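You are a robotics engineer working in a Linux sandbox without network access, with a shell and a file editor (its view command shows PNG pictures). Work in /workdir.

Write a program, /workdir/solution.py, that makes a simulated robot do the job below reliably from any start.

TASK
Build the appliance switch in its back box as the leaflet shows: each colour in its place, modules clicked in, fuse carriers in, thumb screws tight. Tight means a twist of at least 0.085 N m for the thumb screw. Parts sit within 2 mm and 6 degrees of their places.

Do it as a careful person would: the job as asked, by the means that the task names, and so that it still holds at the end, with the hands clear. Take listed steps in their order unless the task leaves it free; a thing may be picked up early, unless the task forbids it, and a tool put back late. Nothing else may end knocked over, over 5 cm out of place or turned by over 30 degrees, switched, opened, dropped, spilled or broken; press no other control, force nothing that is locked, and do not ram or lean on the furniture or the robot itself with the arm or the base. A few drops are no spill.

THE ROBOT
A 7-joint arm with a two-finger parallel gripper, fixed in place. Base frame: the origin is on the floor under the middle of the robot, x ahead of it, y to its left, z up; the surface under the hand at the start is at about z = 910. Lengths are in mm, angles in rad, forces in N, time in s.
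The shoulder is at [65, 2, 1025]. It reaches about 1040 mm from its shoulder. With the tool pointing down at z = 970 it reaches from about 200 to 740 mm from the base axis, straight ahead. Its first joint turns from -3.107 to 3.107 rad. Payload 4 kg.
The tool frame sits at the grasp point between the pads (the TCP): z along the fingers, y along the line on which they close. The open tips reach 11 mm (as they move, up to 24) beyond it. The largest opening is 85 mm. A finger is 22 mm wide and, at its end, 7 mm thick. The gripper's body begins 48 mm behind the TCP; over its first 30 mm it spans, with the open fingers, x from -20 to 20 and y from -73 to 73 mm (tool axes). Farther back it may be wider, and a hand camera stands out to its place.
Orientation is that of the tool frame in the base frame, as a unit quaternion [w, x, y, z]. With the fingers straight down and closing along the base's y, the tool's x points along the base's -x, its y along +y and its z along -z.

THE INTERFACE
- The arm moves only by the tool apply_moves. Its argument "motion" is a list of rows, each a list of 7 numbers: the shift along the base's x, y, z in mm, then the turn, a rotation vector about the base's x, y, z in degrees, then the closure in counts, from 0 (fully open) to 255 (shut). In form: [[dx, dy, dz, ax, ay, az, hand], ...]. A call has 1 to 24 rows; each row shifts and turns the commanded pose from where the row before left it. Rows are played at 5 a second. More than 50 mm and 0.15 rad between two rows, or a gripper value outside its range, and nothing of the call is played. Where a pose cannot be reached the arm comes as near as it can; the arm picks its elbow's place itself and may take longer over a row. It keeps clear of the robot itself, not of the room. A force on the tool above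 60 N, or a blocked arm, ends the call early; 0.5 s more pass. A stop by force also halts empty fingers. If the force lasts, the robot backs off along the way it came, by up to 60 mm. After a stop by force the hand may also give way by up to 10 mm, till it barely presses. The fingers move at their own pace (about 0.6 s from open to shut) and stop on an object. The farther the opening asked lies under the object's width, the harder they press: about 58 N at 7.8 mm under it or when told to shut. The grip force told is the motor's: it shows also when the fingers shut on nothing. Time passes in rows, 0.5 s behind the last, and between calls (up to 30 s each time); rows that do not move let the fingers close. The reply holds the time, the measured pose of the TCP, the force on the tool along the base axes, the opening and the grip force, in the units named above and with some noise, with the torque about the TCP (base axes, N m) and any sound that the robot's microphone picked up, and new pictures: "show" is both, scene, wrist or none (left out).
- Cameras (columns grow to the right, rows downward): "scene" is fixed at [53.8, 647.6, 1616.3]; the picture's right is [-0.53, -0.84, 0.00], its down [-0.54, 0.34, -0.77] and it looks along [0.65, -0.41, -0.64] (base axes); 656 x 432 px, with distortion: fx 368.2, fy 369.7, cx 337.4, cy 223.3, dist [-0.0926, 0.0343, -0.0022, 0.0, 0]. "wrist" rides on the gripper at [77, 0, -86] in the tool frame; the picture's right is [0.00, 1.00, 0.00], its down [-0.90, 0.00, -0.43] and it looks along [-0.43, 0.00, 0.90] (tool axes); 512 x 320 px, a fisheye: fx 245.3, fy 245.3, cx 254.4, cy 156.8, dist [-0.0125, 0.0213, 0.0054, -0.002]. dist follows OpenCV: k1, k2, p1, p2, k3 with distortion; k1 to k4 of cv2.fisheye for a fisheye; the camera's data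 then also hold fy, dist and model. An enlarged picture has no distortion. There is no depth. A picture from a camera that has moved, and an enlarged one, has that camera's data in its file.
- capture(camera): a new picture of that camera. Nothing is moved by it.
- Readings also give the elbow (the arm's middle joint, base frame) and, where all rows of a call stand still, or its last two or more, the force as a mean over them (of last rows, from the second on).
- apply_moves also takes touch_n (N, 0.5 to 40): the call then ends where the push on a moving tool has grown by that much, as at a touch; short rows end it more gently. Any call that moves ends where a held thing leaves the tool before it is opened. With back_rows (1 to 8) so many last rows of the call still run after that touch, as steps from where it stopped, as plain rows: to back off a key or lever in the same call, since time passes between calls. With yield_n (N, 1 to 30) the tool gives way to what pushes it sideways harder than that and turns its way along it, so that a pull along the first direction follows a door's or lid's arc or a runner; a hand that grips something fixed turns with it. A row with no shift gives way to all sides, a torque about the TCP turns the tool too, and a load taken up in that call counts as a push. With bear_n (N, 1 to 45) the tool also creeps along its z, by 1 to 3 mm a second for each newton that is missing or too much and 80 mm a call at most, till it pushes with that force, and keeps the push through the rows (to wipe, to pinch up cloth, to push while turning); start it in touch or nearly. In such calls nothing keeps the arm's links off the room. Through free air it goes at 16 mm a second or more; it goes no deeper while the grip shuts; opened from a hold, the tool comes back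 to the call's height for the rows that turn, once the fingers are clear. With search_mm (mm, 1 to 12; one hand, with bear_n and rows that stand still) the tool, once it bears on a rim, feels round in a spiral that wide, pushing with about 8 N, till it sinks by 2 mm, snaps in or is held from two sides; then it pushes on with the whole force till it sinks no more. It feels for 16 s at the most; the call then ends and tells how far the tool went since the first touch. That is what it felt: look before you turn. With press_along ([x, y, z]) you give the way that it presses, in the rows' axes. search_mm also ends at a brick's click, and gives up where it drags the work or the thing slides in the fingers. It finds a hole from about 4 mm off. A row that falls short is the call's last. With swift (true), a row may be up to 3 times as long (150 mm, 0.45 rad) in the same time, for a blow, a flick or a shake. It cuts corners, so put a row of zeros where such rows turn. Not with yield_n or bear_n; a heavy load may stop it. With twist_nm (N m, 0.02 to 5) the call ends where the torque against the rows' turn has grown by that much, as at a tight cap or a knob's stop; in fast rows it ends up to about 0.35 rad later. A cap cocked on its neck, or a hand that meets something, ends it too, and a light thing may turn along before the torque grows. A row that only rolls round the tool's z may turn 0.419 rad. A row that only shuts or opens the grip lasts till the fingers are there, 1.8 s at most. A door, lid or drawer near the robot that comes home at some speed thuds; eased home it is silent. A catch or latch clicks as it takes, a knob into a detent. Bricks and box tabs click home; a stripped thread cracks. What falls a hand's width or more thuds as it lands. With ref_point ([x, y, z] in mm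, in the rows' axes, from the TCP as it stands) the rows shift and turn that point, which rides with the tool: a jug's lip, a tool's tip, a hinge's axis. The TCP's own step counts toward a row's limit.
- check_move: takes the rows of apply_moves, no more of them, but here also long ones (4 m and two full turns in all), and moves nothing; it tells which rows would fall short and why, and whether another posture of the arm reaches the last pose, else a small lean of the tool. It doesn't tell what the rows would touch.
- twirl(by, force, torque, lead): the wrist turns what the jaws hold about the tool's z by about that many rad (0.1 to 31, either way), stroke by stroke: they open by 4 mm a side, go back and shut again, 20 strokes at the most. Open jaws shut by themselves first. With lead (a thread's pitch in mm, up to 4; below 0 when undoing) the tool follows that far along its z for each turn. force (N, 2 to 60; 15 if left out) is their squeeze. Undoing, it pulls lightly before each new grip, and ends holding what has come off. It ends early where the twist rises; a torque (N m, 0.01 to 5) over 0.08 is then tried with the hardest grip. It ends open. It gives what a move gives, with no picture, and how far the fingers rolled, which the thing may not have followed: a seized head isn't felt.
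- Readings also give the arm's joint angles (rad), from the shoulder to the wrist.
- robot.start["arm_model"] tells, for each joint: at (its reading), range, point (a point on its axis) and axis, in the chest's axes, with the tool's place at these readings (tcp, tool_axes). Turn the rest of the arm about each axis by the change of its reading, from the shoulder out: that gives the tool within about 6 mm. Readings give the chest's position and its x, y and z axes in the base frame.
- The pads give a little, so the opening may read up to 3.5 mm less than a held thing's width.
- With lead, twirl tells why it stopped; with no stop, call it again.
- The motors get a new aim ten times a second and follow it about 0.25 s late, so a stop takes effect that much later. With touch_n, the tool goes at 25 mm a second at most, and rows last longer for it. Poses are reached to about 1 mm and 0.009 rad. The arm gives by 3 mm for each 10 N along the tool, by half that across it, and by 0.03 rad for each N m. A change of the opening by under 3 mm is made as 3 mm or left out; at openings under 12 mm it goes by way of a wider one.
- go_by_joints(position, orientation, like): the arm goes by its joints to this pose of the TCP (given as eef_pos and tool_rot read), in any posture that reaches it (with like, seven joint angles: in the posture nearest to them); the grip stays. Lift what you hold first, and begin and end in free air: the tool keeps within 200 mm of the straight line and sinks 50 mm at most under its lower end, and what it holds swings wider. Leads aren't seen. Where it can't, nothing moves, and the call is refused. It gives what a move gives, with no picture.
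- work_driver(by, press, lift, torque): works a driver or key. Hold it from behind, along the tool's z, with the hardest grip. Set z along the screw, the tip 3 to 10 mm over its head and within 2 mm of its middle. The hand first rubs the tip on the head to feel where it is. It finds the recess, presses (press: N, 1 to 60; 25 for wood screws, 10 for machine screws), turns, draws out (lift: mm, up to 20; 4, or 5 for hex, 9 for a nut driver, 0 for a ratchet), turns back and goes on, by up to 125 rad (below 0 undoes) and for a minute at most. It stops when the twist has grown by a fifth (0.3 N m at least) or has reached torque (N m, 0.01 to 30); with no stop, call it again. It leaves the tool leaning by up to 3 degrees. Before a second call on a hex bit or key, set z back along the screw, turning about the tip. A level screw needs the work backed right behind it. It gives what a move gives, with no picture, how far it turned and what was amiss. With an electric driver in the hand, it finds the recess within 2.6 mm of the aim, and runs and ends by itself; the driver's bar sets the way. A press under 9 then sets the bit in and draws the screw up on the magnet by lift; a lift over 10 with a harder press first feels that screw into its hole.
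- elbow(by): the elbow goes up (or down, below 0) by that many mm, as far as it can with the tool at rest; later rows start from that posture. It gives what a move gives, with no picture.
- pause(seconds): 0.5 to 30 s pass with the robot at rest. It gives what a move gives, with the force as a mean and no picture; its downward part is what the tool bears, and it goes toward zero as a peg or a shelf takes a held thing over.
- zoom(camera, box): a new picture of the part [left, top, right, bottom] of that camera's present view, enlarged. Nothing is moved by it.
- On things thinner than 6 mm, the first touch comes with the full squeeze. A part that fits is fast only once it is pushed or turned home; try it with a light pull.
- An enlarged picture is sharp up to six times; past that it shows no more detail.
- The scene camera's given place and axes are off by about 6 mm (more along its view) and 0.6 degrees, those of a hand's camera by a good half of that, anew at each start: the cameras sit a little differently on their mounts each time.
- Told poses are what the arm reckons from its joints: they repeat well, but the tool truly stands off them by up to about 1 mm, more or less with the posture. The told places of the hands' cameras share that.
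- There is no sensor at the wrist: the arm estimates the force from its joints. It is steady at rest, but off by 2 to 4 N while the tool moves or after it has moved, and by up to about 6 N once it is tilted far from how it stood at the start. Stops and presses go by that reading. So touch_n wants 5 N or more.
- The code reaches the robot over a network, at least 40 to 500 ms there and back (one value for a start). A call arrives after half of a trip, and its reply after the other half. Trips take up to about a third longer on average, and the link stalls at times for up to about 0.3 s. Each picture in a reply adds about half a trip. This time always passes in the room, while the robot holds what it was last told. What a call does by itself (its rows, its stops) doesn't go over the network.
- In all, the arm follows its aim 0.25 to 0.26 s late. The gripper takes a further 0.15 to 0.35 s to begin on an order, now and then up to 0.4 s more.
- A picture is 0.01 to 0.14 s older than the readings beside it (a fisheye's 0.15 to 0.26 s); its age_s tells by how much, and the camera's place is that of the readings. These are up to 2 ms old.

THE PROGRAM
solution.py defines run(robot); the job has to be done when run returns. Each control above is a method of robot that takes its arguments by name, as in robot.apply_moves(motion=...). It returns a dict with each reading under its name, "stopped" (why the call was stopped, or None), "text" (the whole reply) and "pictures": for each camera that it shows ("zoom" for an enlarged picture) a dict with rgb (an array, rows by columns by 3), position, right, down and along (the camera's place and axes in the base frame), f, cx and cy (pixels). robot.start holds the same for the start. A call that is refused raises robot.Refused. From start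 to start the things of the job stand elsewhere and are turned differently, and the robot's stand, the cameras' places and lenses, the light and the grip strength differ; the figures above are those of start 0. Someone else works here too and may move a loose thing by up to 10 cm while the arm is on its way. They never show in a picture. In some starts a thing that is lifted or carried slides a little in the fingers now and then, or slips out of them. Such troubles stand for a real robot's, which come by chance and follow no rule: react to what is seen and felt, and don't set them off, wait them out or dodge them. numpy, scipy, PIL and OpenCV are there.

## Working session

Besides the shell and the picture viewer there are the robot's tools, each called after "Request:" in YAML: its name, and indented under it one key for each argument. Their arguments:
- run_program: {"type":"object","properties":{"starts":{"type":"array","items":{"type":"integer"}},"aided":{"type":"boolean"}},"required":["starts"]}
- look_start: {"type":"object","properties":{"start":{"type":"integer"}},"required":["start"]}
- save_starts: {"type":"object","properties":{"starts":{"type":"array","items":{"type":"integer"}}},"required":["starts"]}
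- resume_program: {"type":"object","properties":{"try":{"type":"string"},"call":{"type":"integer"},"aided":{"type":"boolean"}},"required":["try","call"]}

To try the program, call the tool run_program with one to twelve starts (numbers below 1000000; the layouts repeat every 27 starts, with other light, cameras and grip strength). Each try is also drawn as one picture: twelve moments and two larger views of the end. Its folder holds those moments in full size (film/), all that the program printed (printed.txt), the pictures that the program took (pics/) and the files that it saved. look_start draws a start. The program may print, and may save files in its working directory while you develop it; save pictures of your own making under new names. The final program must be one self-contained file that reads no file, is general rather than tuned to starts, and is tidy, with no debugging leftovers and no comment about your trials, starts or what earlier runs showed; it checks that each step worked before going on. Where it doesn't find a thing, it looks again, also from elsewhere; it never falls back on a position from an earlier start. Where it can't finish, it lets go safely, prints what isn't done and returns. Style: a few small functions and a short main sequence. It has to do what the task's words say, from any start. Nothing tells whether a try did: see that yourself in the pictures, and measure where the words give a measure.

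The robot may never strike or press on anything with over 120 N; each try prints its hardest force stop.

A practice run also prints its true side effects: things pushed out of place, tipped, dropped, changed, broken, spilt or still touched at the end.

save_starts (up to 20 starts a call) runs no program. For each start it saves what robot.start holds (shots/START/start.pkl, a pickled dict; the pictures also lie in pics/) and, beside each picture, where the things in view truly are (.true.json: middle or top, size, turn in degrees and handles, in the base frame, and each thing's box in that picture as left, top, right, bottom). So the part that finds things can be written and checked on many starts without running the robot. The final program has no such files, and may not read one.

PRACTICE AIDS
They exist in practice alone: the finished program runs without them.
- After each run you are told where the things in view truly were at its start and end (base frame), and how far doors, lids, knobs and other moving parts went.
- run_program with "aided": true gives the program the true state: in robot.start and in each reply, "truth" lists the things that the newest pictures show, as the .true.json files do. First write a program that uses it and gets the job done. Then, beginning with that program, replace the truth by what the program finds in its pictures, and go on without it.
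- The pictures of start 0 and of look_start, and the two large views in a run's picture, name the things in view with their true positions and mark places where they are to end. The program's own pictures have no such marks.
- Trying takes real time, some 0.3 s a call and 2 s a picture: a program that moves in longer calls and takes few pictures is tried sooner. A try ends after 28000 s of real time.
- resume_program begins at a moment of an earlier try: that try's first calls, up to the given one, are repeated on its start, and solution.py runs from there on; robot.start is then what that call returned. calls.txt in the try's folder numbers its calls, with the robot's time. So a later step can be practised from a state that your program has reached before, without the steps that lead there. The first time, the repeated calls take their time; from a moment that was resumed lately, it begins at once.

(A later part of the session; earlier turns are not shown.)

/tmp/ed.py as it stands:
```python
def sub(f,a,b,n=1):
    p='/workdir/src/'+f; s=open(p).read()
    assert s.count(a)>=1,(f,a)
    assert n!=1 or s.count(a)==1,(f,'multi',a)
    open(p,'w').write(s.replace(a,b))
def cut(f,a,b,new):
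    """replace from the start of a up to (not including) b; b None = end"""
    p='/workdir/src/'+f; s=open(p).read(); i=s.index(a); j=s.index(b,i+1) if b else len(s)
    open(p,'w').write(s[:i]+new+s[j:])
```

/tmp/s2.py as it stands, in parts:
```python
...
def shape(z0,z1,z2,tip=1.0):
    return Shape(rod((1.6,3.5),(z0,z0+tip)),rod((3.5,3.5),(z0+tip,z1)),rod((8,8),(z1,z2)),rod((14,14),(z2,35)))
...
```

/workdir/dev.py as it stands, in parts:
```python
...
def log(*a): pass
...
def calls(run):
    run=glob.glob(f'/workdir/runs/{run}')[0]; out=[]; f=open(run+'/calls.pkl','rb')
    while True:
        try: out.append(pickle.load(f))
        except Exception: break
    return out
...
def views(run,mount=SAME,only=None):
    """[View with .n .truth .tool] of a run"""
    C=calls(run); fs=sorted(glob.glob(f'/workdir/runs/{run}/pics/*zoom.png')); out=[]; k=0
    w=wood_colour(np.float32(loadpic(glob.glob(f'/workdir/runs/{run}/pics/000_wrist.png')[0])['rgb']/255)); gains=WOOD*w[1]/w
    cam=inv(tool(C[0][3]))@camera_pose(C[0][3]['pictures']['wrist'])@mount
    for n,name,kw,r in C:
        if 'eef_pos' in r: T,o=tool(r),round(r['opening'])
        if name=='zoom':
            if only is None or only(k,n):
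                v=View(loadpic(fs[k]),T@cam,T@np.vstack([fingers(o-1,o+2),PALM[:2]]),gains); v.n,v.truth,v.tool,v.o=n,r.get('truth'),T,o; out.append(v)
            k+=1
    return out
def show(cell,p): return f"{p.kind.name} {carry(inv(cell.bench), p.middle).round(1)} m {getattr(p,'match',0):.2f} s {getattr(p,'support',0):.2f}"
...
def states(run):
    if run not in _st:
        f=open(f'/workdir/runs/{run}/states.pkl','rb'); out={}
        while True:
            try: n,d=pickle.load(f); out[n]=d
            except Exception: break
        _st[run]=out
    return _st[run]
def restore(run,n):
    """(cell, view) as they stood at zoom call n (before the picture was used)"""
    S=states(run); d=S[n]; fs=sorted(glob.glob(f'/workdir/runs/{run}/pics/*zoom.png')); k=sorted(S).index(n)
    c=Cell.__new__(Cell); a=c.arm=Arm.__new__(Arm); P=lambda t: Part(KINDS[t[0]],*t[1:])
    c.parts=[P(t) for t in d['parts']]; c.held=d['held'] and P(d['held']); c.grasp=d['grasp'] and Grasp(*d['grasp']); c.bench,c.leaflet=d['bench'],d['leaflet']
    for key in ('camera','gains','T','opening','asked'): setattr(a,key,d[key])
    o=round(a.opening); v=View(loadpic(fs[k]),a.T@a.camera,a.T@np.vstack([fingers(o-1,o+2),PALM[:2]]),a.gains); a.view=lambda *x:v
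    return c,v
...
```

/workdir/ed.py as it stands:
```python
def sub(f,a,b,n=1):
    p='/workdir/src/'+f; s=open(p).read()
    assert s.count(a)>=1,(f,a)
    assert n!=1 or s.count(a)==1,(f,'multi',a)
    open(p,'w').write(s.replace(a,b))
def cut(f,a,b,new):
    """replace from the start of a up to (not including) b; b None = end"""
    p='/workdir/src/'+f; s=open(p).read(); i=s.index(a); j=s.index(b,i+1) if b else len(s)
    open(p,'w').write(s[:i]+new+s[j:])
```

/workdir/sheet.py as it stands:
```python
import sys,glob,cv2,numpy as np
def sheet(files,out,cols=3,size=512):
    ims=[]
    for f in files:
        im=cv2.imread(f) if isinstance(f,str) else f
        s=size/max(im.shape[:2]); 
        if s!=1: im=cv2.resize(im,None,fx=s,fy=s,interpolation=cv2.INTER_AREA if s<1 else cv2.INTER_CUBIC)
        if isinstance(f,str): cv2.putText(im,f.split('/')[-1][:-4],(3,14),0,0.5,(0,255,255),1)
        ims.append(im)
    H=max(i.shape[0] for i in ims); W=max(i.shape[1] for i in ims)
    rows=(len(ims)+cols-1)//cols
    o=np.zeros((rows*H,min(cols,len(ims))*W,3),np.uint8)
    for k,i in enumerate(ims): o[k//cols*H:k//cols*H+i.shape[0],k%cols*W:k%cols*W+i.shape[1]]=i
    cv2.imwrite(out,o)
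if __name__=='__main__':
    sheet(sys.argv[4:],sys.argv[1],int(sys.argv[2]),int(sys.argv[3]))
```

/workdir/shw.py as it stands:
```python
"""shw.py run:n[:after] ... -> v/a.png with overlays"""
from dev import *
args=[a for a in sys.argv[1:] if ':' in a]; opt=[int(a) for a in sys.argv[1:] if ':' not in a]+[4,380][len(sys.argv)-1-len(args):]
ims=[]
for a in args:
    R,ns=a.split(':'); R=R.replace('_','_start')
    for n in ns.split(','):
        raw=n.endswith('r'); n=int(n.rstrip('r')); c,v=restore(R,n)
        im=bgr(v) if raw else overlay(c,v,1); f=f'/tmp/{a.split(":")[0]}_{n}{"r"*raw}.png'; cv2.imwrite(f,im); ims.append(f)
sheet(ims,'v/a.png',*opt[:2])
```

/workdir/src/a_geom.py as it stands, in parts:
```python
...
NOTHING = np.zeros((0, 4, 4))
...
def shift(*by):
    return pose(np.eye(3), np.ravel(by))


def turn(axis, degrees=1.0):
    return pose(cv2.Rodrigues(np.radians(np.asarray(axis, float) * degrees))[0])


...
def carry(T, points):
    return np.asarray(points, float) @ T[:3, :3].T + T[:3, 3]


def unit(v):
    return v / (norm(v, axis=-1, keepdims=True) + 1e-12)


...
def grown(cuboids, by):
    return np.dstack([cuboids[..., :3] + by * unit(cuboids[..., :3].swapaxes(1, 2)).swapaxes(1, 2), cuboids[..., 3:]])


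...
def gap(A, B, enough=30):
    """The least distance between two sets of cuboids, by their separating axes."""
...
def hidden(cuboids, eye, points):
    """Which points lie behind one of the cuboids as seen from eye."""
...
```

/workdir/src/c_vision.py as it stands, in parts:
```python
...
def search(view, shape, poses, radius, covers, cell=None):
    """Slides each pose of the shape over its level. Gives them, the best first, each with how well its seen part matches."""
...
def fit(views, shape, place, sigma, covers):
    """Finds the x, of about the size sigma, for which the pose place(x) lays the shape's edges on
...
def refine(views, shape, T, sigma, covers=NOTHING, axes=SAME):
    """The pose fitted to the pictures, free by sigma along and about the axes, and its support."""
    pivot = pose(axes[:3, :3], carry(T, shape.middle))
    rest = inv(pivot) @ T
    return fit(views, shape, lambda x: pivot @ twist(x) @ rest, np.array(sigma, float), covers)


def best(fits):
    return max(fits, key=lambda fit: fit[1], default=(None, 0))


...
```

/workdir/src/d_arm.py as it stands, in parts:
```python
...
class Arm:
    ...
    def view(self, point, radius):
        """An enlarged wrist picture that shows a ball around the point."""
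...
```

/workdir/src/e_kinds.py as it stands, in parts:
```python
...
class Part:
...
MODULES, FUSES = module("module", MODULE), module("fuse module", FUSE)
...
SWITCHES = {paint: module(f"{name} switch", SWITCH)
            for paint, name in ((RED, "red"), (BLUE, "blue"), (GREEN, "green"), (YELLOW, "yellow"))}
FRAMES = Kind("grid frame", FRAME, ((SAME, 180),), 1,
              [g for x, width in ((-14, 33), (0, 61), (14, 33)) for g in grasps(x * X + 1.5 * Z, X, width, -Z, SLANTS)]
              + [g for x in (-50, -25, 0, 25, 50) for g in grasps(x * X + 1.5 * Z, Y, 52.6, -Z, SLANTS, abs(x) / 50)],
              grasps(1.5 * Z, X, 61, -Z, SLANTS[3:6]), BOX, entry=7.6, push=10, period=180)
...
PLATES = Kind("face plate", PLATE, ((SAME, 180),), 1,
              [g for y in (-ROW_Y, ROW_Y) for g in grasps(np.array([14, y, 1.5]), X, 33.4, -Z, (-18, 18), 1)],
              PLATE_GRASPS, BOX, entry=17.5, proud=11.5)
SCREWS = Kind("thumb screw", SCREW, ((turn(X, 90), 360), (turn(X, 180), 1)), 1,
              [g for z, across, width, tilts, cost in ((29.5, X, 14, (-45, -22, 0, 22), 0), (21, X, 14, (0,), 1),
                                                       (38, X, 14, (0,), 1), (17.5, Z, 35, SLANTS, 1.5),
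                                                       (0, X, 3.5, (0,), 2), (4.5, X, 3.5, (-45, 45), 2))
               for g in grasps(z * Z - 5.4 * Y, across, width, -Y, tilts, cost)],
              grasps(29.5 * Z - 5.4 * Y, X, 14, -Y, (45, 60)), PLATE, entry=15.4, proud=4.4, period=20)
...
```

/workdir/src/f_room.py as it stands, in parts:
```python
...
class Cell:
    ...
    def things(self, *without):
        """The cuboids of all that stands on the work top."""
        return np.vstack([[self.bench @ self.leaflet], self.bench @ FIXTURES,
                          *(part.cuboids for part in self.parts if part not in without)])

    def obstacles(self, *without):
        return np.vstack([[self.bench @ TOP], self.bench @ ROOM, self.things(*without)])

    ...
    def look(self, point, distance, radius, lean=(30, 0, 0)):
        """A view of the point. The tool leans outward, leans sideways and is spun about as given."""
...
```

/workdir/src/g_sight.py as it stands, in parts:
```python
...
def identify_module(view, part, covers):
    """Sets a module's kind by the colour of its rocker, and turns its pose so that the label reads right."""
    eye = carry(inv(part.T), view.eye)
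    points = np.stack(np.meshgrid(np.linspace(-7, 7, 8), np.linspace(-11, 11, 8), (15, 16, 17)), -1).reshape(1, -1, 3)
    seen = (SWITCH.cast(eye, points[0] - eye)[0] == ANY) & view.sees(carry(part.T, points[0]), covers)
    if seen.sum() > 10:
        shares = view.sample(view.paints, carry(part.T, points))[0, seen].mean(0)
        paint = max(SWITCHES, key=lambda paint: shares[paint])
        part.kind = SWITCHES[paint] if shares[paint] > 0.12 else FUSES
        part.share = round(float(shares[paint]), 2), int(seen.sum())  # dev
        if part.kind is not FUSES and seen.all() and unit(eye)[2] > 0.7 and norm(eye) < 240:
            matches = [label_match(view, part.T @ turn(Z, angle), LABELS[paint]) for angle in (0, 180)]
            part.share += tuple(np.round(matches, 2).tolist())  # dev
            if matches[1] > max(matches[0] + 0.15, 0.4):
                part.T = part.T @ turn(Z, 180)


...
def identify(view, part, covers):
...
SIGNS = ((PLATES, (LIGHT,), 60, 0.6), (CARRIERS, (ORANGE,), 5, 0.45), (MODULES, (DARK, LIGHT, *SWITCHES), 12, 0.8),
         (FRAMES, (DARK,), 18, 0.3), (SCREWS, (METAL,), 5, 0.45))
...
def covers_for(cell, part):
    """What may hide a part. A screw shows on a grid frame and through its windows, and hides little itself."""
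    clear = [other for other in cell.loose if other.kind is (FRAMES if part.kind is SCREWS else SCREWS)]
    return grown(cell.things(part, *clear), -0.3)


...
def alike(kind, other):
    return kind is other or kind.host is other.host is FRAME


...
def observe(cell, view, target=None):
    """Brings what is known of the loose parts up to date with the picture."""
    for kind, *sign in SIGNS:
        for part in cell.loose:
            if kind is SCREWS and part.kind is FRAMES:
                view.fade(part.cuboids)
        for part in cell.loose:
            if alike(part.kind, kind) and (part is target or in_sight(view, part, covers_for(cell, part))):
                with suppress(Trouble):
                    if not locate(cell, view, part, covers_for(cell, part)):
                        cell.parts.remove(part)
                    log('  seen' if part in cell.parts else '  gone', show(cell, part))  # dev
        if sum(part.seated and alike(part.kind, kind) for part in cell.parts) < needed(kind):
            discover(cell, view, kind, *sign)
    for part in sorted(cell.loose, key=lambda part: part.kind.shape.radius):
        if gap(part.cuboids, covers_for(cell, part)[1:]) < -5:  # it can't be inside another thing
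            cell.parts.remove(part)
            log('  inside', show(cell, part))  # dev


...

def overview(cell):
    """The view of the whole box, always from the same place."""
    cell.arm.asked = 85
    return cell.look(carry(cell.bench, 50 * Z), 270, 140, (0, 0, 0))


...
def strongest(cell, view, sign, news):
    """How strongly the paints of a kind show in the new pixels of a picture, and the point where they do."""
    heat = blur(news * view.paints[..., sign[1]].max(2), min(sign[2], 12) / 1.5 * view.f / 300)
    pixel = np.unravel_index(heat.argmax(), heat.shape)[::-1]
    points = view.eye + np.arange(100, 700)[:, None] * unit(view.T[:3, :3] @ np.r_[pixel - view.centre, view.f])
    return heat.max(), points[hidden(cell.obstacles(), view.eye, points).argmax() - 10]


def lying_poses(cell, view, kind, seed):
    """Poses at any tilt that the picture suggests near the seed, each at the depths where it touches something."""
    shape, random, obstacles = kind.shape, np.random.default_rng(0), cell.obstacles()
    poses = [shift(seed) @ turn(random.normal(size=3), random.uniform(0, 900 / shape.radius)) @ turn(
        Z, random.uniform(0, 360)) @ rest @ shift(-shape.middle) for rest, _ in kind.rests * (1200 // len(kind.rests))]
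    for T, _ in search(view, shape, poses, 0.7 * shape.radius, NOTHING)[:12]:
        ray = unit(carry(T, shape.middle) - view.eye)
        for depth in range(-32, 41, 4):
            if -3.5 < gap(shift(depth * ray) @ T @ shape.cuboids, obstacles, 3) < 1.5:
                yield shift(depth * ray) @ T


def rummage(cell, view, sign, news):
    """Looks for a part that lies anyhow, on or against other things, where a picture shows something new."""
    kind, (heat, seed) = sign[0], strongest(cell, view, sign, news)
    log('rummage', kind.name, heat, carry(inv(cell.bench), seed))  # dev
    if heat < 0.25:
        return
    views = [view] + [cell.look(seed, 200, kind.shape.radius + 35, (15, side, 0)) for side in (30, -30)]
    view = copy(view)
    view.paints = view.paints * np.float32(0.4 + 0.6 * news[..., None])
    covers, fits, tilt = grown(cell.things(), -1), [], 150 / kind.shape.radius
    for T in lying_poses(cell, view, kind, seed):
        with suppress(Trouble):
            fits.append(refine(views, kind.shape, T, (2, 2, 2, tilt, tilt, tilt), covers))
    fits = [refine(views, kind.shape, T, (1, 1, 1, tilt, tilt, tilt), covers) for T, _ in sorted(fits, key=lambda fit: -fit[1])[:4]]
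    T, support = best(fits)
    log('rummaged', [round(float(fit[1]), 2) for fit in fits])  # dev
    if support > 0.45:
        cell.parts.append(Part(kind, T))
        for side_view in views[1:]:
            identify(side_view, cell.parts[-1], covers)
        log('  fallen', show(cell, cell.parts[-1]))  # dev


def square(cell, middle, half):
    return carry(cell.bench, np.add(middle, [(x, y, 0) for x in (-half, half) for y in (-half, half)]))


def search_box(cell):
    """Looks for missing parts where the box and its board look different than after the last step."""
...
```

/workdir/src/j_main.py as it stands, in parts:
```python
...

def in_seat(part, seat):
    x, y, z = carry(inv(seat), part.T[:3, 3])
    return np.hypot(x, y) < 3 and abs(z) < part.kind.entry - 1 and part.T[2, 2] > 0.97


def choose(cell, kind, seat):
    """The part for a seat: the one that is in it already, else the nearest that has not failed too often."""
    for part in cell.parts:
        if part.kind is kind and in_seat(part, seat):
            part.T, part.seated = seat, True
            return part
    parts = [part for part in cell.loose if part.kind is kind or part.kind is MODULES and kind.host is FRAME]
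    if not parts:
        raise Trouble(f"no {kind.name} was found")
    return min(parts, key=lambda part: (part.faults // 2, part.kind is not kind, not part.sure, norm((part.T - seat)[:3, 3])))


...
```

```bash
cd /workdir && cat > /tmp/a.py <<'E'
from dev import *
R=sys.argv[1]; S=states(R); n=max(k for k in S if k<=int(sys.argv[2])); c,v=restore(R,n)
for p in c.parts: print(p.kind.name,carry(inv(c.bench),p.middle).round(),p.seated,p.sure, p.T[2,:3].round(1))
E
./rx /tmp/a.py 021_start36 211 | grep -E "switch|module"; grep -E "\| blue" runs/021_start36/log.txt | cut -c1-170 | head; grep -n "new grid frame \[189" runs/021_start33/log.txt | head -3 | cut -c1-100;  python3 shw.py 021_33:105r,105 2 512
```

```text
yellow switch [-73. 175.  12.] False True [ 1.  -0.   0.1]
fuse module [-319.  179.   12.] False True [1.  0.  0.1]
fuse module [-225.  169.   11.] False True [1.  0.  0.1]
fuse module [-161.   94.   13.] False True [1.  0.  0.1]
fuse module [-189.  -93.   12.] False True [1.  0.  0.1]
fuse module [-289.  -86.   12.] False True [ 1.  -0.   0.1]
fuse module [-169.  -18.   13.] False True [1.  0.  0.1]
red switch [-42.  31.  47.] True True [0. 0. 1.]
[20 45s]   new blue switch [-319.5  179.5   12.3] up [1.  0.  0.1] m 0.52 s 0.58 (0.34, 24) | blue s err [-1.2 -0.1 -0.7]
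[22 51s]   seen blue switch [-319.9  180.2   12.2] up [1.  0.  0.1] m 0.62 s 0.52 (0.72, 136) | blue s err [-0.6  0.3 -0.8]
[24 55s]   seen blue switch [-319.8  180.    12.3] up [1.  0.  0.1] m 0.56 s 0.49 (0.61, 110) | blue s err [-0.8  0.2 -0.7]
[26 59s]   seen fuse module [-318.7  179.4   11.8] up [1.  0.  0.1] m 0.52 s 0.54 (0.0, 16) | blue s err [-1.4 -1.  -1.2]
176:[105 201s]   new grid frame [189.1 -61.5   4.1] up [-0.  0.  1.] m 0.54 s 0.75  | grid f err [0.
276:[168 321s]   new grid frame [189.3 -61.9   4.1] up [-0.  0.  1.] m 0.54 s 0.76  | grid f err [0.
373:[227 438s]   new grid frame [189.7 -61.1   4. ] up [-0.  0.  1.] m 0.54 s 0.89  | grid f err [ 0
```

View /workdir/v/a.png

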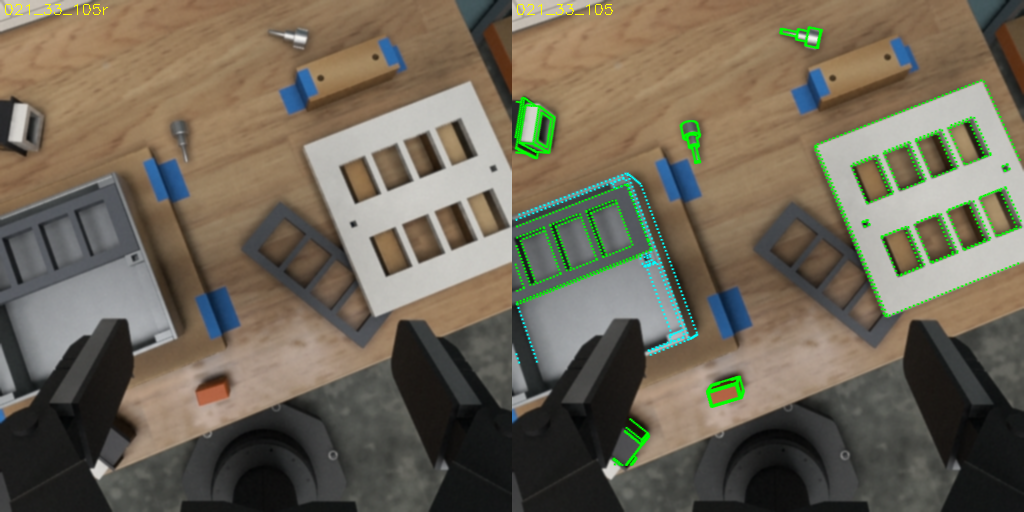

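```bash
cd /workdir && grep -E "\| green" runs/021_start36/log.txt | cut -c1-170 | head -5; cat > /tmp/a.py <<'E'
import re,glob,collections
rows=[]
for f in glob.glob('runs/02*/log.txt')+glob.glob('runs/019*/log.txt'):
    for l in open(f):
        m=re.search(r'(?:seen|new) (\w+) (switch|module) .*\(([\d.]+), (\d+)[,)].*\| (\w+) .*err \[(.*)\]',l)
        if m:
            e=[float(x) for x in m[6].split()]
            # truth match only by last word, so use error to tell
            rows.append((m[1],float(m[3]),int(m[4]),m[5],max(map(abs,e)),f[5:16],l.split()[0]))
bad=[r for r in rows if r[4]<6 and r[0][:3]!=r[3][:3]]
print(len(rows),len(bad)); print(*bad,sep='\n')
print('low shares of switches',sorted((r[1],r[2]) for r in rows if r[0]!='fuse' and r[4]<6 and r[0][:3]==r[3][:3])[:25])
print('high shares of fuses',sorted((r[1],r[2]) for r in rows if r[0]=='fuse')[-8:])
E
./rx /tmp/a.py; python3 shw.py 021_36:26r,26,28r,28 4 380
```

```text
[20 45s]   new green switch [-227.1  170.3   12.3] up [1.  0.  0.1] m 0.61 s 0.67 (0.66, 56) | green  err [-0.4  0.5 -0.7]
[26 59s]   seen fuse module [-226.2  169.5   11.9] up [1.  0.  0.1] m 0.47 s 0.56 (0.03, 16) | green  err [-1.1 -0.5 -1. ]
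[28 66s]   seen fuse module [-225.8  168.9   11.6] up [1.  0.  0.1] m 0.50 s 0.65 (0.03, 16) | green  err [-1.8 -0.8 -1.4]
[169 376s]   seen fuse module [-225.5  169.    11.3] up [1.  0.  0.1] m 0.52 s 0.66 (0.03, 16) | green  err [-1.7 -1.2 -1.7]
2526 20
('fuse', 0.0, 16, 'yellow', 1.6, '021_start37', '[219')
('fuse', 0.0, 16, 'yellow', 2.1, '021_start37', '[306')
('fuse', 0.0, 16, 'yellow', 1.4, '021_start37', '[412')
('fuse', 0.0, 16, 'yellow', 1.8, '021_start33', '[209')
('fuse', 0.0, 16, 'yellow', 2.5, '021_start33', '[329')
('fuse', 0.0, 16, 'yellow', 2.2, '021_start33', '[440')
('fuse', 0.0, 16, 'blue', 1.4, '021_start36', '[26')
('fuse', 0.03, 16, 'green', 1.1, '021_start36', '[26')
('fuse', 0.03, 16, 'green', 1.8, '021_start36', '[28')
('fuse', 0.03, 16, 'green', 1.7, '021_start36', '[169')
('fuse', 0.07, 43, 'green', 2.0, '021_start28', '[267')
('fuse', 0.0, 16, 'yellow', 1.0, '021_start29', '[272')
('fuse', 0.0, 16, 'yellow', 1.2, '021_start29', '[420')
('fuse', 0.01, 16, 'yellow', 1.2, '021_start29', '[568')
('fuse', 0.0, 16, 'blue', 2.2, '021_start30', '[263')
('fuse', 0.0, 16, 'blue', 2.6, '021_start30', '[271')
('fuse', 0.0, 16, 'blue', 1.5, '021_start30', '[368')
('fuse', 0.0, 16, 'blue', 4.6, '021_start30', '[376')
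('fuse', 0.0, 16, 'blue', 2.1, '021_start30', '[470')
('fuse', 0.0, 16, 'blue', 2.8, '021_start30', '[478')
low shares of switches [(0.14, 192), (0.16, 30), (0.16, 30), (0.17, 16), (0.19, 26), (0.19, 28), (0.19, 192), (0.2, 13), (0.2, 13), (0.2, 98), (0.2, 105), (0.21, 192), (0.22, 105), (0.27, 48), (0.27, 48), (0.28, 24), (0.28, 24), (0.28, 37), (0.29, 45), (0.31, 48), (0.31, 48), (0.32, 24), (0.32, 45), (0.32, 123), (0.32, 145)]
high shares of fuses [(0.0, 192), (0.0, 192), (0.0, 192), (0.01, 16), (0.03, 16), (0.03, 16), (0.03, 16), (0.07, 43)]
```

View /workdir/v/a.png

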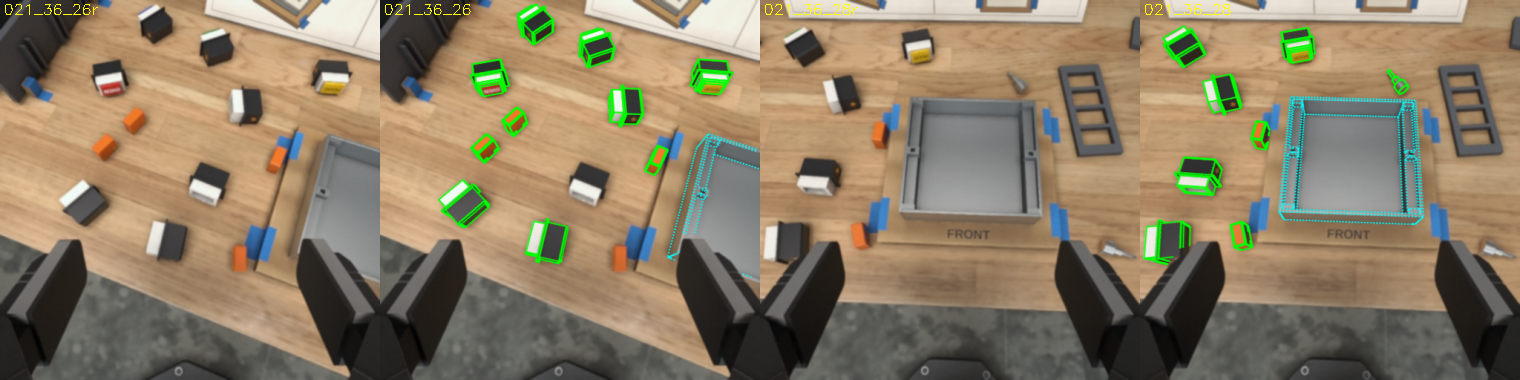

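```bash
cd /workdir && cat > /tmp/e4.py <<'E'
from ed import *
sub('g_sight.py','''        part.kind = SWITCHES[paint] if shares[paint] > 0.12 else FUSES
''','''        coloured = shares[paint] > (0.08 if seen.sum() > 60 else 0.15)
        part.kind = SWITCHES[paint] if coloured else FUSES if seen.sum() > 60 else part.kind
''')
sub('g_sight.py','if part.kind is not FUSES and seen.all()','if coloured and seen.all()')
sub('g_sight.py','''    for part in sorted(cell.loose, key=lambda part: part.kind.shape.radius):
        if gap(part.cuboids, covers_for(cell, part)[1:]) < -5:''','''    for part in cell.loose:
        if part.kind is SCREWS and gap(part.cuboids, covers_for(cell, part)[1:]) < -5:''')
sub('j_main.py','''    if not parts:
        raise''','''    if not parts:
        for part in cell.loose:
            part.sure = part.sure and not alike(part.kind, kind)
        raise''')
sub('j_main.py','''def in_seat(part, seat):
    x, y, z = carry(inv(seat), part.T[:3, 3])
    return np.hypot(x, y) < 3 and abs(z) < part.kind.entry - 1 and part.T[2, 2] > 0.97


def choose(cell, kind, seat):
    """The part for a seat: the one that is in it already, else the nearest that has not failed too often."""
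    for part in cell.parts:
        if part.kind is kind and in_seat(part, seat):''','''def choose(cell, kind, seat, proud):
    """The part for a seat: one that is in it to within proud, else the nearest that has not failed too often."""
    for part in cell.parts:
        x, y, z = carry(inv(seat), part.T[:3, 3])
        if part.kind is kind and np.hypot(x, y) < 3 and abs(z) < proud and part.T[2, 2] > 0.97:''')
sub('j_main.py','choose(cell, kind, seat)\n            if','choose(cell, kind, seat, kind.entry - 1 if attempt < 5 else kind.proud + 2)\n            if')
sub('g_sight.py','''    return heat.max(), points[hidden(cell.obstacles(), view.eye, points).argmax() - 10]''','''    return heat.max(), points[hidden(grown(cell.obstacles(), 12 if sign[0] is MODULES else 6), view.eye, points).argmax()]''')
sub('g_sight.py','poses, 0.7 * shape.radius, NOTHING)[:12]','poses, shape.radius, NOTHING)[:12]')
E
./rx /tmp/e4.py
cat > /tmp/rum.py <<'E'
"""replay of search_box: rum.py 021_27:465 ..."""
from dev import *
import dev,re
G=dev.__dict__
def cases(R):
    L=[l for l in open(f'runs/{R}/log.txt') if ']    .' not in l]; S=states(R); out=[]; before=None
    for l in L:
        n=int(l[1:].split()[0]) if l[0]=='[' else 0
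        if ('] plan' in l and before is None) or '] DONE' in l: before=max(k for k in S if k<=n) if before is None or 'stands' in prev or True else before
        m=re.search(r'\] rummage (\D+) ([\d.]+) \[(.*)\]',l)
        if m and float(m[2])>=.25 and n in S and abs(carry(inv(S[n]['bench']),(S[n]['T']@S[n]['camera'])[:3,3])-carry(inv(S[before]['bench']),(S[before]['T']@S[before]['camera'])[:3,3])).max()<3: out.append((n,before,m[1]))
        prev=l
    return out
def replay(R,n,before,name):
    S=states(R); c,v=restore(R,n); c.before=restore(R,before)[1]; ns=[k for k in sorted(S) if k>n][:2]; sides=[restore(R,k)[1] for k in ns]; it=iter(sides*5)
    c.look=lambda *a,**k:next(it); G['overview']=lambda c:v; sign=next(s for s in SIGNS if s[0].name==name); G['missing']=lambda c:[sign]
    OUT=[]; G['log']=lambda *a:OUT.append(a); old=list(c.parts); t0=time.time(); search_box(c)
    new=[p for p in c.parts if p not in old]; C={k:r for k,_,_,r in calls(R)}
    T=[t for k in [n]+ns for t in C[k].get('truth') or [] if name.split()[-1] in t['name'] and not any(norm(p.middle-t['centre'])<5 and alike(p.kind,sign[0]) for p in old)]
    t=min(T,key=lambda t:norm(carry(inv(c.bench),t['centre'])[:2]),default=None)
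    s=f"{R[4:]}:{n} {name} seed {OUT[0][3].round()} sup {[a[1] for a in OUT if a[0]=='rummaged']} "
    if t: s+=f"truth {carry(inv(c.bench),t['centre']).round()} tilt {t['tilt']} "
    for p in new: s+=f"{p.kind.name} err {norm(p.middle-t['centre']) if t else -1:.1f} tilt {np.degrees(np.arccos(p.T[2,2])):.0f}"
    print(s,f'cpu {time.time()-t0:.0f}',flush=True); return c,[v]+sides
if sys.argv[1:] and sys.argv[1]!='lib':
  for a in sys.argv[1:]:
    R,_,ns=a.replace('_','_start').partition(':'); last=None
    for n,before,name in cases(R):
        if (str(n) in ns.split(',')) if ns else before!=last: replay(R,n,before,name)
        last=before
E
(./rx /tmp/rum.py 021_{27,28,29,30,31,32} > /tmp/r1.txt 2>&1 & ./rx /tmp/rum.py 021_{33,34,35,36,37,38} > /tmp/r2.txt 2>&1; wait); cat /tmp/r1.txt /tmp/r2.txt | cut -c1-190
```

```text
start27:102 grid frame seed [50. 30. 41.] sup [[0.88, 0.88, 0.88, 0.88]] truth [-3. 32. 50.] tilt 4 grid frame err 0.7 tilt 4 cpu 18
start27:166 grid frame seed [ 28. -20.  26.] sup [[]] truth [ 66. -25.  54.] tilt 0  cpu 8
start27:329 module seed [-41.  48.  61.] sup [[0.69, 0.69, 0.69, 0.7]] truth [-48.  32.  60.] tilt 53 red switch err 1.0 tilt 52 cpu 11
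start27:465 module seed [-42. -10.  61.] sup [[0.62, 0.61, 0.61, 0.61]] truth [-34. -31.  63.] tilt 84 green switch err 0.8 tilt 86 cpu 10
start28:72 grid frame seed [73. 54. 55.] sup [[0.21, 0.21, 0.21, 0.21]] truth [130.  93.  14.] tilt 12  cpu 10
start28:111 grid frame seed [ 39. -32.  27.] sup [[0.86, 0.86, 0.86, 0.86]] truth [  1. -30.  50.] tilt 4 grid frame err 0.5 tilt 3 cpu 8
start28:338 module seed [-61. -14.  61.] sup [[0.64, 0.64, 0.64, 0.64]] truth [-59. -27.  70.] tilt 0 green switch err 0.4 tilt 1 cpu 8
start29:74 grid frame seed [12. 20. 27.] sup [[0.58, 0.58, 0.59, 0.58]] truth [56. 11. 54.] tilt 0 grid frame err 28.5 tilt 0 cpu 9
start29:150 grid frame seed [ 33. -38.  26.] sup [[0.44]] truth [ -1. -31.  46.] tilt 0  cpu 8
start29:198 module seed [15. 40. 61.] sup [[0.67, 0.67, 0.67, 0.67]] truth [22. 33. 62.] tilt 94 red switch err 0.6 tilt 95 cpu 8
start30:77 grid frame seed [18. 26. 26.] sup [[0.84, 0.84, 0.84, 0.84]] truth [ 25. -32.  43.] tilt 17 grid frame err 1.8 tilt 17 cpu 8
start30:122 grid frame seed [33. 49. 55.] sup [[0.76, 0.76, 0.76, 0.76]] truth [64. 28. 52.] tilt 0 grid frame err 1.2 tilt 0 cpu 8
start30:185 module seed [-32.  46.  61.] sup [[0.64, 0.65, 0.65, 0.65]] truth [-40.  28.  61.] tilt 8 red switch err 1.7 tilt 7 cpu 9
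start31:348 face plate seed [ 6. 61. 55.] sup [[0.71, 0.71, 0.71, 0.71]] truth [ 0.  1. 53.] tilt 0 face plate err 0.7 tilt 0 cpu 21
start31:368 thumb screw seed [38. 12. 69.] sup [[0.68, 0.69, 0.68, 0.69]] thumb screw err -1.0 tilt 90 cpu 6
start32:376 face plate seed [90. 58. 23.] sup [[0.6, 0.6, 0.6, 0.6]] truth [147.   2.  15.] tilt 8 face plate err 1.1 tilt 8 cpu 19
start33:79 grid frame seed [30. 14. 26.] sup [[0.81, 0.81, 0.81, 0.81]] truth [ 0. 31. 45.] tilt 0 grid frame err 0.7 tilt 0 cpu 17
start35:487 face plate seed [ 37. -17.  69.] sup [[]] truth [ 1.  1. 54.] tilt 0  cpu 11
start35:579 thumb screw seed [-49.  63.  63.] sup [[0.26, 0.25, 0.26, 0.24]]  cpu 6
Traceback (most recent call last):
  File "<string>", line 1, in <module>
    import sys; sys.argv=['']+sys.argv[1:]; exec(open('/tmp/rum.py').read())
                                            ~~~~^^^^^^^^^^^^^^^^^^^^^^^^^^^^
  File "<string>", line 29, in <module>
  File "<string>", line 17, in replay
  File "/workdir/src/g_sight.py", line 248, in search_box
    rummage(cell, view, sign, view.changes(cell.before, square(cell, 55 * Z, 90)) * view.mask(board) * (1 - known))
    ~~~~~~~^^^^^^^^^^^^^^^^^^^^^^^^^^^^^^^^^^^^^^^^^^^^^^^^^^^^^^^^^^^^^^^^^^^^^^^^^^^^^^^^^^^^^^^^^^^^^^^^^^^^^^^^
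  File "/workdir/src/g_sight.py", line 228, in rummage
    fits = [refine(views, kind.shape, T, (1, 1, 1, tilt, tilt, tilt), covers) for T, _ in sorted(fits, key=lambda fit: -fit[1])[:4]]
            ~~~~~~^^^^^^^^^^^^^^^^^^^^^^^^^^^^^^^^^^^^^^^^^^^^^^^^^^^^^^^^^^^
  File "/workdir/src/c_vision.py", line 189, in refine
    return fit(views, shape, lambda x: pivot @ twist(x) @ rest, np.array(sigma, float), covers)
  File "/workdir/src/c_vision.py", line 167, in fit
    marks = [edge_marks(view, shape, place(found * sigma), reach, covers) for view in views]
             ~~~~~~~~~~^^^^^^^^^^^^^^^^^^^^^^^^^^^^^^^^^^^^^^^^^^^^^^^^^^
  File "/workdir/src/c_vision.py", line 143, in edge_marks
    raise Trouble("it is out of sight")
dev.Trouble: it is out of sight
```

```bash
cd /workdir && cat > /tmp/e5.py <<'E'
from ed import *
sub('g_sight.py','''points[hidden(grown(cell.obstacles(), 12 if sign[0] is MODULES else 6), view.eye, points).argmax()]''','''points[hidden(cell.obstacles(), view.eye, points).argmax()]''')
cut('g_sight.py','def lying_poses','def square','''def lying_poses(cell, view, kind, seed):
    """Poses at any tilt that the picture suggests over the seed, each at the depths where it touches something."""
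    shape, random, obstacles = kind.shape, np.random.default_rng(0), cell.obstacles()
    for lift in (6, 22, 38):
        poses = [shift(seed + lift * unit(view.eye - seed))
                 @ turn(random.normal(size=3), random.uniform(0, 900 / shape.radius))
                 @ turn(Z, random.uniform(0, 360)) @ rest @ shift(-shape.middle)
                 for rest, _ in kind.rests * (900 // len(kind.rests))]
        for (T, _), depth in product(search(view, shape, poses, shape.radius, NOTHING)[:6], range(-20, 21, 4)):
            T = shift(depth * unit(carry(T, shape.middle) - view.eye)) @ T
            if -3.5 < gap(T @ shape.cuboids, obstacles, 3) < 1.5:
                yield T


def fit_freely(cell, views, shape, poses, size):
    """The poses fitted to the views with all their freedom, the best first."""
    covers, fits = grown(cell.things(), -1), []
    for T in poses:
        with suppress(Trouble):
            fits.append(refine(views, shape, T, [size] * 3 + [150 / shape.radius] * 3, covers))
    return sorted(fits, key=lambda fit: -fit[1])


def rummage(cell, view, sign, news):
    """Looks for a part that lies anyhow, on or against other things, where a picture shows something new."""
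    kind, shape, (heat, seed) = sign[0], sign[0].shape, strongest(cell, view, sign, news)
    log('rummage', kind.name, heat, carry(inv(cell.bench), seed))  # dev
    if heat < 0.25:
        return
    views = [view] + [cell.look(seed + 20 * Z, 210, shape.radius + 45, (15, side, 0)) for side in (30, -30)]
    view = copy(view)
    view.paints = view.paints * np.float32(0.4 + 0.6 * news[..., None])
    fits = fit_freely(cell, views, shape, lying_poses(cell, view, kind, seed), 2)
    slips = (-28, 0, 28) if kind in (FRAMES, PLATES) else (0,)  # one window is like the next
    T, support = best(fit_freely(cell, views, shape, [T @ shift(x * X) for T, _ in fits[:4] for x in slips], 1.2))
    log('rummaged', [round(float(fit[1]), 2) for fit in fits[:3]], support)  # dev
    if support > 0.45:
        cell.parts.append(Part(kind, T))
        for side_view in views[1:]:
            identify(side_view, cell.parts[-1], covers_for(cell, cell.parts[-1]))
        log('  fallen', show(cell, cell.parts[-1]))  # dev


''')
E
./rx /tmp/e5.py; sed -i "s/\[a\[1\] for a in OUT if a\[0\]=='rummaged'\]/[(a[1][:1],round(float(a[2]),2)) for a in OUT if a[0]=='rummaged']/" /tmp/rum.py
(./rx /tmp/rum.py 021_{27,28,29,30,31,32} > /tmp/r1.txt 2>&1 & ./rx /tmp/rum.py 021_{33,34,35,36,37,38} > /tmp/r2.txt 2>&1; wait); cat /tmp/r1.txt /tmp/r2.txt | cut -c1-190
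```

```text
start27:102 grid frame seed [56. 27. 30.] sup [([0.89], 0.88)] truth [-3. 32. 50.] tilt 4 grid frame err 0.7 tilt 4 cpu 32
start27:166 grid frame seed [ 30. -23.  20.] sup [([0.87], 0.87)] truth [ 66. -25.  54.] tilt 0 grid frame err 0.4 tilt 0 cpu 24
start27:329 module seed [-33.  39.  20.] sup [([0.7], 0.7)] truth [-48.  32.  60.] tilt 53 red switch err 1.0 tilt 52 cpu 16
start27:465 module seed [-34. -30.  20.] sup [([0.62], 0.62)] truth [-34. -31.  63.] tilt 84 green switch err 0.8 tilt 86 cpu 19
start28:72 grid frame seed [112.  42.  -2.] sup [([0.85], 0.85)] truth [130.  93.  14.] tilt 12 grid frame err 127.3 tilt 0 cpu 32
start28:111 grid frame seed [ 42. -36.  20.] sup [([0.86], 0.86)] truth [  1. -30.  50.] tilt 4 grid frame err 0.5 tilt 3 cpu 37
start28:338 module seed [-60. -21.  49.] sup [([0.64], 0.64)] truth [-59. -27.  70.] tilt 0 green switch err 0.4 tilt 1 cpu 21
start29:74 grid frame seed [14. 18. 20.] sup [([0.84], 0.84)] truth [56. 11. 54.] tilt 0 grid frame err 0.8 tilt 0 cpu 27
start29:150 grid frame seed [ 37. -41.  20.] sup [([0.79], 0.79)] truth [ -1. -31.  46.] tilt 0 grid frame err 1.0 tilt 0 cpu 30
start29:198 module seed [35. 31. 20.] sup [([0.67], 0.67)] truth [22. 33. 62.] tilt 94 red switch err 0.6 tilt 95 cpu 14
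start30:77 grid frame seed [19. 25. 20.] sup [([0.84], 0.84)] truth [ 25. -32.  43.] tilt 17 grid frame err 1.8 tilt 17 cpu 21
start30:122 grid frame seed [37. 49. 20.] sup [([0.76], 0.76)] truth [64. 28. 52.] tilt 0 grid frame err 1.2 tilt 0 cpu 21
start30:185 module seed [-37.  46.  20.] sup [([0.65], 0.64)] truth [-40.  28.  61.] tilt 8 red switch err 1.7 tilt 7 cpu 15
start31:348 face plate seed [21. 57. 20.] sup [([0.72], 0.71)] truth [ 0.  1. 53.] tilt 0 face plate err 0.7 tilt 0 cpu 36
start31:368 thumb screw seed [45.  8. 57.] sup [([0.69], 0.68)] thumb screw err -1.0 tilt 90 cpu 11
start32:376 face plate seed [92. 58. 18.] sup [([0.6], 0.6)] truth [147.   2.  15.] tilt 8 face plate err 1.1 tilt 8 cpu 32
start33:79 grid frame seed [31. 13. 20.] sup [([0.81], 0.81)] truth [ 0. 31. 45.] tilt 0 grid frame err 0.7 tilt 0 cpu 27
start35:487 face plate seed [ 39. -22.  51.] sup [([0.15], 0.16)] truth [ 1.  1. 54.] tilt 0  cpu 33
start35:579 thumb screw seed [-50.  64.  57.] sup [([0.26], 0.27)]  cpu 9
start35:723 fuse carrier seed [-83.  78.  18.] sup [([0.34], 0.43)] truth [-13.  34.  71.] tilt 18  cpu 12
start35:841 fuse carrier seed [ 7. -2. 57.] sup [([0.3], 0.31)] truth [24. -6. 70.] tilt 0  cpu 18
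start35:891 fuse carrier seed [ 4. -6. 57.] sup [([0.33], 0.37)] truth [-18. -30.  69.] tilt 63  cpu 13
start35:937 fuse carrier seed [ 2. -5. 57.] sup [([0.31], 0.32)] truth [-25. -33.  77.] tilt 145  cpu 18
start36:70 grid frame seed [41. 15. 20.] sup [([0.86], 0.86)] truth [16. 32. 41.] tilt 14 grid frame err 0.9 tilt 14 cpu 26
start36:101 grid frame seed [ 57. -36.  41.] sup [([0.84], 0.84)] truth [  1. -31.  50.] tilt 4 grid frame err 0.3 tilt 3 cpu 35
start37:65 grid frame seed [34. 12. 20.] sup [([0.82], 0.82)] truth [17. 25. 44.] tilt 16 grid frame err 0.7 tilt 16 cpu 24
start37:106 grid frame seed [-12.  40.  20.] sup [([0.79], 0.79)] truth [-39.   8.  54.] tilt 0 grid frame err 0.7 tilt 0 cpu 20
start38:82 grid frame seed [30. 35. 20.] sup [([0.87], 0.87)] truth [21. 11. 42.] tilt 15 grid frame err 0.4 tilt 15 cpu 21
start38:160 grid frame seed [ 31. -12.  20.] sup [([0.8], 0.8)] truth [  0. -32.  50.] tilt 9 grid frame err 0.4 tilt 9 cpu 25
start38:217 module seed [47. 30. 20.] sup [([0.66], 0.67)] truth [42.  8. 70.] tilt 0 red switch err 0.8 tilt 0 cpu 16
```

```bash
cd /workdir && grep -E "rummage|fallen|DONE|TROUBLE|INJ" runs/021_start35/log.txt | awk -F'[][ ]' '$2>=476' | cut -c1-125 | awk 'NR<=12 || NR>=34' | head -60
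```

```text
[476 965s] DONE 9
[482 975s] INJECT 10 face plate [  0.04  -0.06 102.58]
[484 980s] TROUBLE the move was stopped: the held thing left the tool 
[487 983s] rummage face plate 0.96 [ 0.35 -4.09 29.78]
[491 989s] rummaged [0.74, 0.41, 0.5]
[491 989s]   fallen face plate [ 0.7  1.6 53.4] up [-0.  0.  1.] m 0.00 s 0.00  | face p err [ 0.4 -0.2 -0.2]
[496 1012s] DONE 10
[514 1051s] INJECT 11 thumb screw [-73.15  -3.88  93.5 ]
[516 1055s] TROUBLE the move was stopped: the held thing left the tool 
[519 1061s] rummage thumb screw 0.12 [24.82 27.39 66.52]
[568 1334s] DONE 11
[574 1345s] INJECT 12 thumb screw [-30.47 -19.69 119.04]
[624 1450s] rummage thumb screw 0.89 [-24.63 -21.79  66.59]
[628 1455s] rummaged [0.53, 0.5, 0.49, 0.45]
[628 1455s]   fallen thumb screw [-14.5 -31.   76.3] up [0.2 0.9 0.5] m 0.00 s 0.00  | thumb  err [-31.1 -47.   16.7]
[630 1464s] TROUBLE the thumb screw is not where it was 
[633 1467s] rummage thumb screw 0.89 [-23.5  -19.77  72.91]
[637 1473s] rummaged [0.53, 0.47, 0.48, 0.44]
[637 1473s]   fallen thumb screw [-14.4 -30.7  77.1] up [0.3 0.8 0.5] m 0.00 s 0.00  | thumb  err [-30.9 -47.1  17.6]
[639 1481s] TROUBLE the thumb screw is not where it was 
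[642 1485s] rummage thumb screw 0.83 [-15.07 -26.85  60.75]
[646 1490s] rummaged [0.49, 0.49, 0.44, 0.48]
[646 1490s]   fallen thumb screw [-12.  -32.6  71.6] up [0.2 0.9 0.5] m 0.00 s 0.00  | thumb  err [-32.7 -49.5  12.1]
[648 1499s] TROUBLE the thumb screw is not where it was 
[651 1505s] rummage thumb screw 0.91 [-24.5  -22.36  66.92]
[655 1511s] rummaged [0.56, 0.5, 0.5, 0.46]
[655 1511s]   fallen thumb screw [-15.1 -33.6  71.7] up [0.2 0.9 0.2] m 0.00 s 0.00  | thumb  err [-33.8 -46.4  12.2]
[701 1783s] DONE 12
[718 1815s] INJECT 13 fuse carrier [-14.14  30.86  95.5 ]
[720 1821s] TROUBLE the move was stopped: the held thing left the tool 
[723 1825s] rummage fuse carrier 0.98 [-13.17  33.71  60.99]
[727 1830s] rummaged [0.75, 0.75, 0.75, 0.75]
[727 1830s]   fallen fuse carrier [-12.5  34.2  70.1] up [-0.1 -0.3  1. ] m 0.00 s 0.00 ([0.25, -0.03], 0.53) | fuse c err [ 
[735 1847s] TROUBLE there is no way to take the fuse carrier 
[744 1860s] TROUBLE there is no way to take the fuse carrier 
[753 1872s] TROUBLE there is no way to take the fuse carrier 
[762 1884s] TROUBLE there is no way to take the fuse carrier 
[771 1896s] TROUBLE there is no way to take the fuse carrier 
[780 1909s] TROUBLE there is no way to take the fuse carrier 
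[830 1992s] DONE 13
[836 2002s] INJECT 14 fuse carrier [ 24.8   17.89 117.85]
[838 2007s] TROUBLE the move was stopped: the held thing left the tool 
[841 2010s] rummage fuse carrier 0.91 [27.79 -7.78 66.83]
[845 2015s] rummaged [0.79, 0.79, 0.79, 0.79]
[845 2015s]   fallen fuse carrier [24.4 -6.5 69.3] up [0. 0. 1.] m 0.00 s 0.00 ([0.26, 0.05], 0.21) | fuse c err [-0.6 -0.9 -
[869 2059s] DONE 14
[885 2084s] INJECT 15 fuse carrier [-13.83 -31.65 113.44]
[887 2090s] TROUBLE the move was stopped: the held thing left the tool 
[891 2096s] rummage fuse carrier 1.0 [-21.42 -26.69  72.56]
[895 2102s] rummaged [0.79, 0.79, 0.79, 0.79]
[895 2102s]   fallen fuse carrier [-18.4 -30.2  68.4] up [-0.9  0.   0.5] m 0.00 s 0.00 ([0.24, 0.0], 0.97) | fuse c err [-0.
[926 2161s] DONE 15
[932 2172s] INJECT 16 fuse carrier [-16.45 -37.62 113.58]
[934 2178s] TROUBLE the move was stopped: the held thing left the tool 
[937 2181s] rummage fuse carrier 1.0 [-22.49 -37.12  72.68]
[941 2187s] rummaged [0.7, 0.7, 0.7, 0.7]
[941 2187s]   fallen fuse carrier [-25.5 -32.9  75.7] up [-0.6 -0.  -0.8] m 0.00 s 0.00 ([-0.23, -0.02], 0.87) | fuse c err [
[979 2265s] DONE 16
```

```bash
cd /workdir && for s in 27 31 35; do ls runs/021_start$s/pics/*zoom.png | wc -l; python3 -c "
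from dev import *
print(len(states('021_start$s')))"; done; ls runs/021_start35/pics/*zoom.png | sed -n '1,3p;95,102p' | xargs -n1 basename | tr '\n' ' '; python3 -c "
from dev import *
print(sorted(states('021_start35'))[:3],sorted(states('021_start35'))[94:102])"
```

```text
297
297
201
201
212
212
005_zoom.png 007_zoom.png 010_zoom.png 513_zoom.png 520_zoom.png 529_zoom.png 531_zoom.png 541_zoom.png 543_zoom.png 545_zoom.png 550_zoom.png [4, 6, 8] [498, 509, 519, 521, 523, 525, 536, 542]
```

```bash
cd /workdir && sed -i "s#fs=sorted(glob.glob(f'/workdir/runs/{run}/pics/\*zoom.png'))#fs=sorted(glob.glob(f'/workdir/runs/{run}/pics/*zoom.png'),key=lambda f:int(os.path.basename(f).split('_')[0]))#" dev.py && python3 - <<'E'
from ed import *
sub('g_sight.py','random.uniform(0, 900 / shape.radius))','max(0, random.uniform(-300, 1000)) / shape.radius)')
sub('g_sight.py','if -3.5 < gap(T @ shape.cuboids, obstacles, 3) < 1.5:','if -2.5 - shape.radius / 20 < gap(T @ shape.cuboids, obstacles, 3) < 1.5:')
E
(./rx /tmp/rum.py 021_35:487,579,723,841,891,937 > /tmp/r1.txt 2>&1 & ./rx /tmp/rum.py 021_{31,32} 021_35:624,651 > /tmp/r2.txt 2>&1; wait); cat /tmp/r1.txt /tmp/r2.txt | cut -c1-190; python3 shw.py 021_35:579r,581r,583r,585 021_31:368r,370r,372r 021_35:727r 4 380
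```

```text
start35:487 face plate seed [ 0. -6. 20.] sup [([0.74], 0.74)] truth [ 1.  1. 54.] tilt 0 face plate err 0.5 tilt 0 cpu 49
start35:579 thumb screw seed [-26. -24.  57.] sup [([0.52], 0.75)] thumb screw err -1.0 tilt 77 cpu 9
start35:723 fuse carrier seed [-14.  33.  51.] sup [([0.75], 0.75)] truth [-13.  34.  71.] tilt 18 fuse carrier err 1.0 tilt 18 cpu 13
start35:841 fuse carrier seed [ 29. -10.  57.] sup [([0.79], 0.79)] truth [24. -6. 70.] tilt 0 fuse carrier err 1.1 tilt 1 cpu 12
start35:891 fuse carrier seed [-22. -30.  63.] sup [([0.79], 0.79)] truth [-18. -30.  69.] tilt 63 fuse carrier err 0.5 tilt 61 cpu 12
start35:937 fuse carrier seed [-23. -41.  63.] sup [([0.76], 0.76)] truth [-25. -33.  77.] tilt 145 fuse carrier err 2.1 tilt 148 cpu 14
start31:348 face plate seed [21. 57. 20.] sup [([0.72], 0.71)] truth [ 0.  1. 53.] tilt 0 face plate err 0.7 tilt 0 cpu 49
start31:368 thumb screw seed [45.  8. 57.] sup [([0.69], 0.69)] thumb screw err -1.0 tilt 90 cpu 11
start32:376 face plate seed [92. 58. 18.] sup [([0.6], 0.6)] truth [147.   2.  15.] tilt 8 face plate err 1.1 tilt 8 cpu 48
start35:624 thumb screw seed [-26. -25.  57.] sup [([0.53], 0.52)] thumb screw err -1.0 tilt 63 cpu 9
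start35:651 thumb screw seed [-25. -25.  57.] sup [([0.71], 0.77)] thumb screw err -1.0 tilt 78 cpu 9
```

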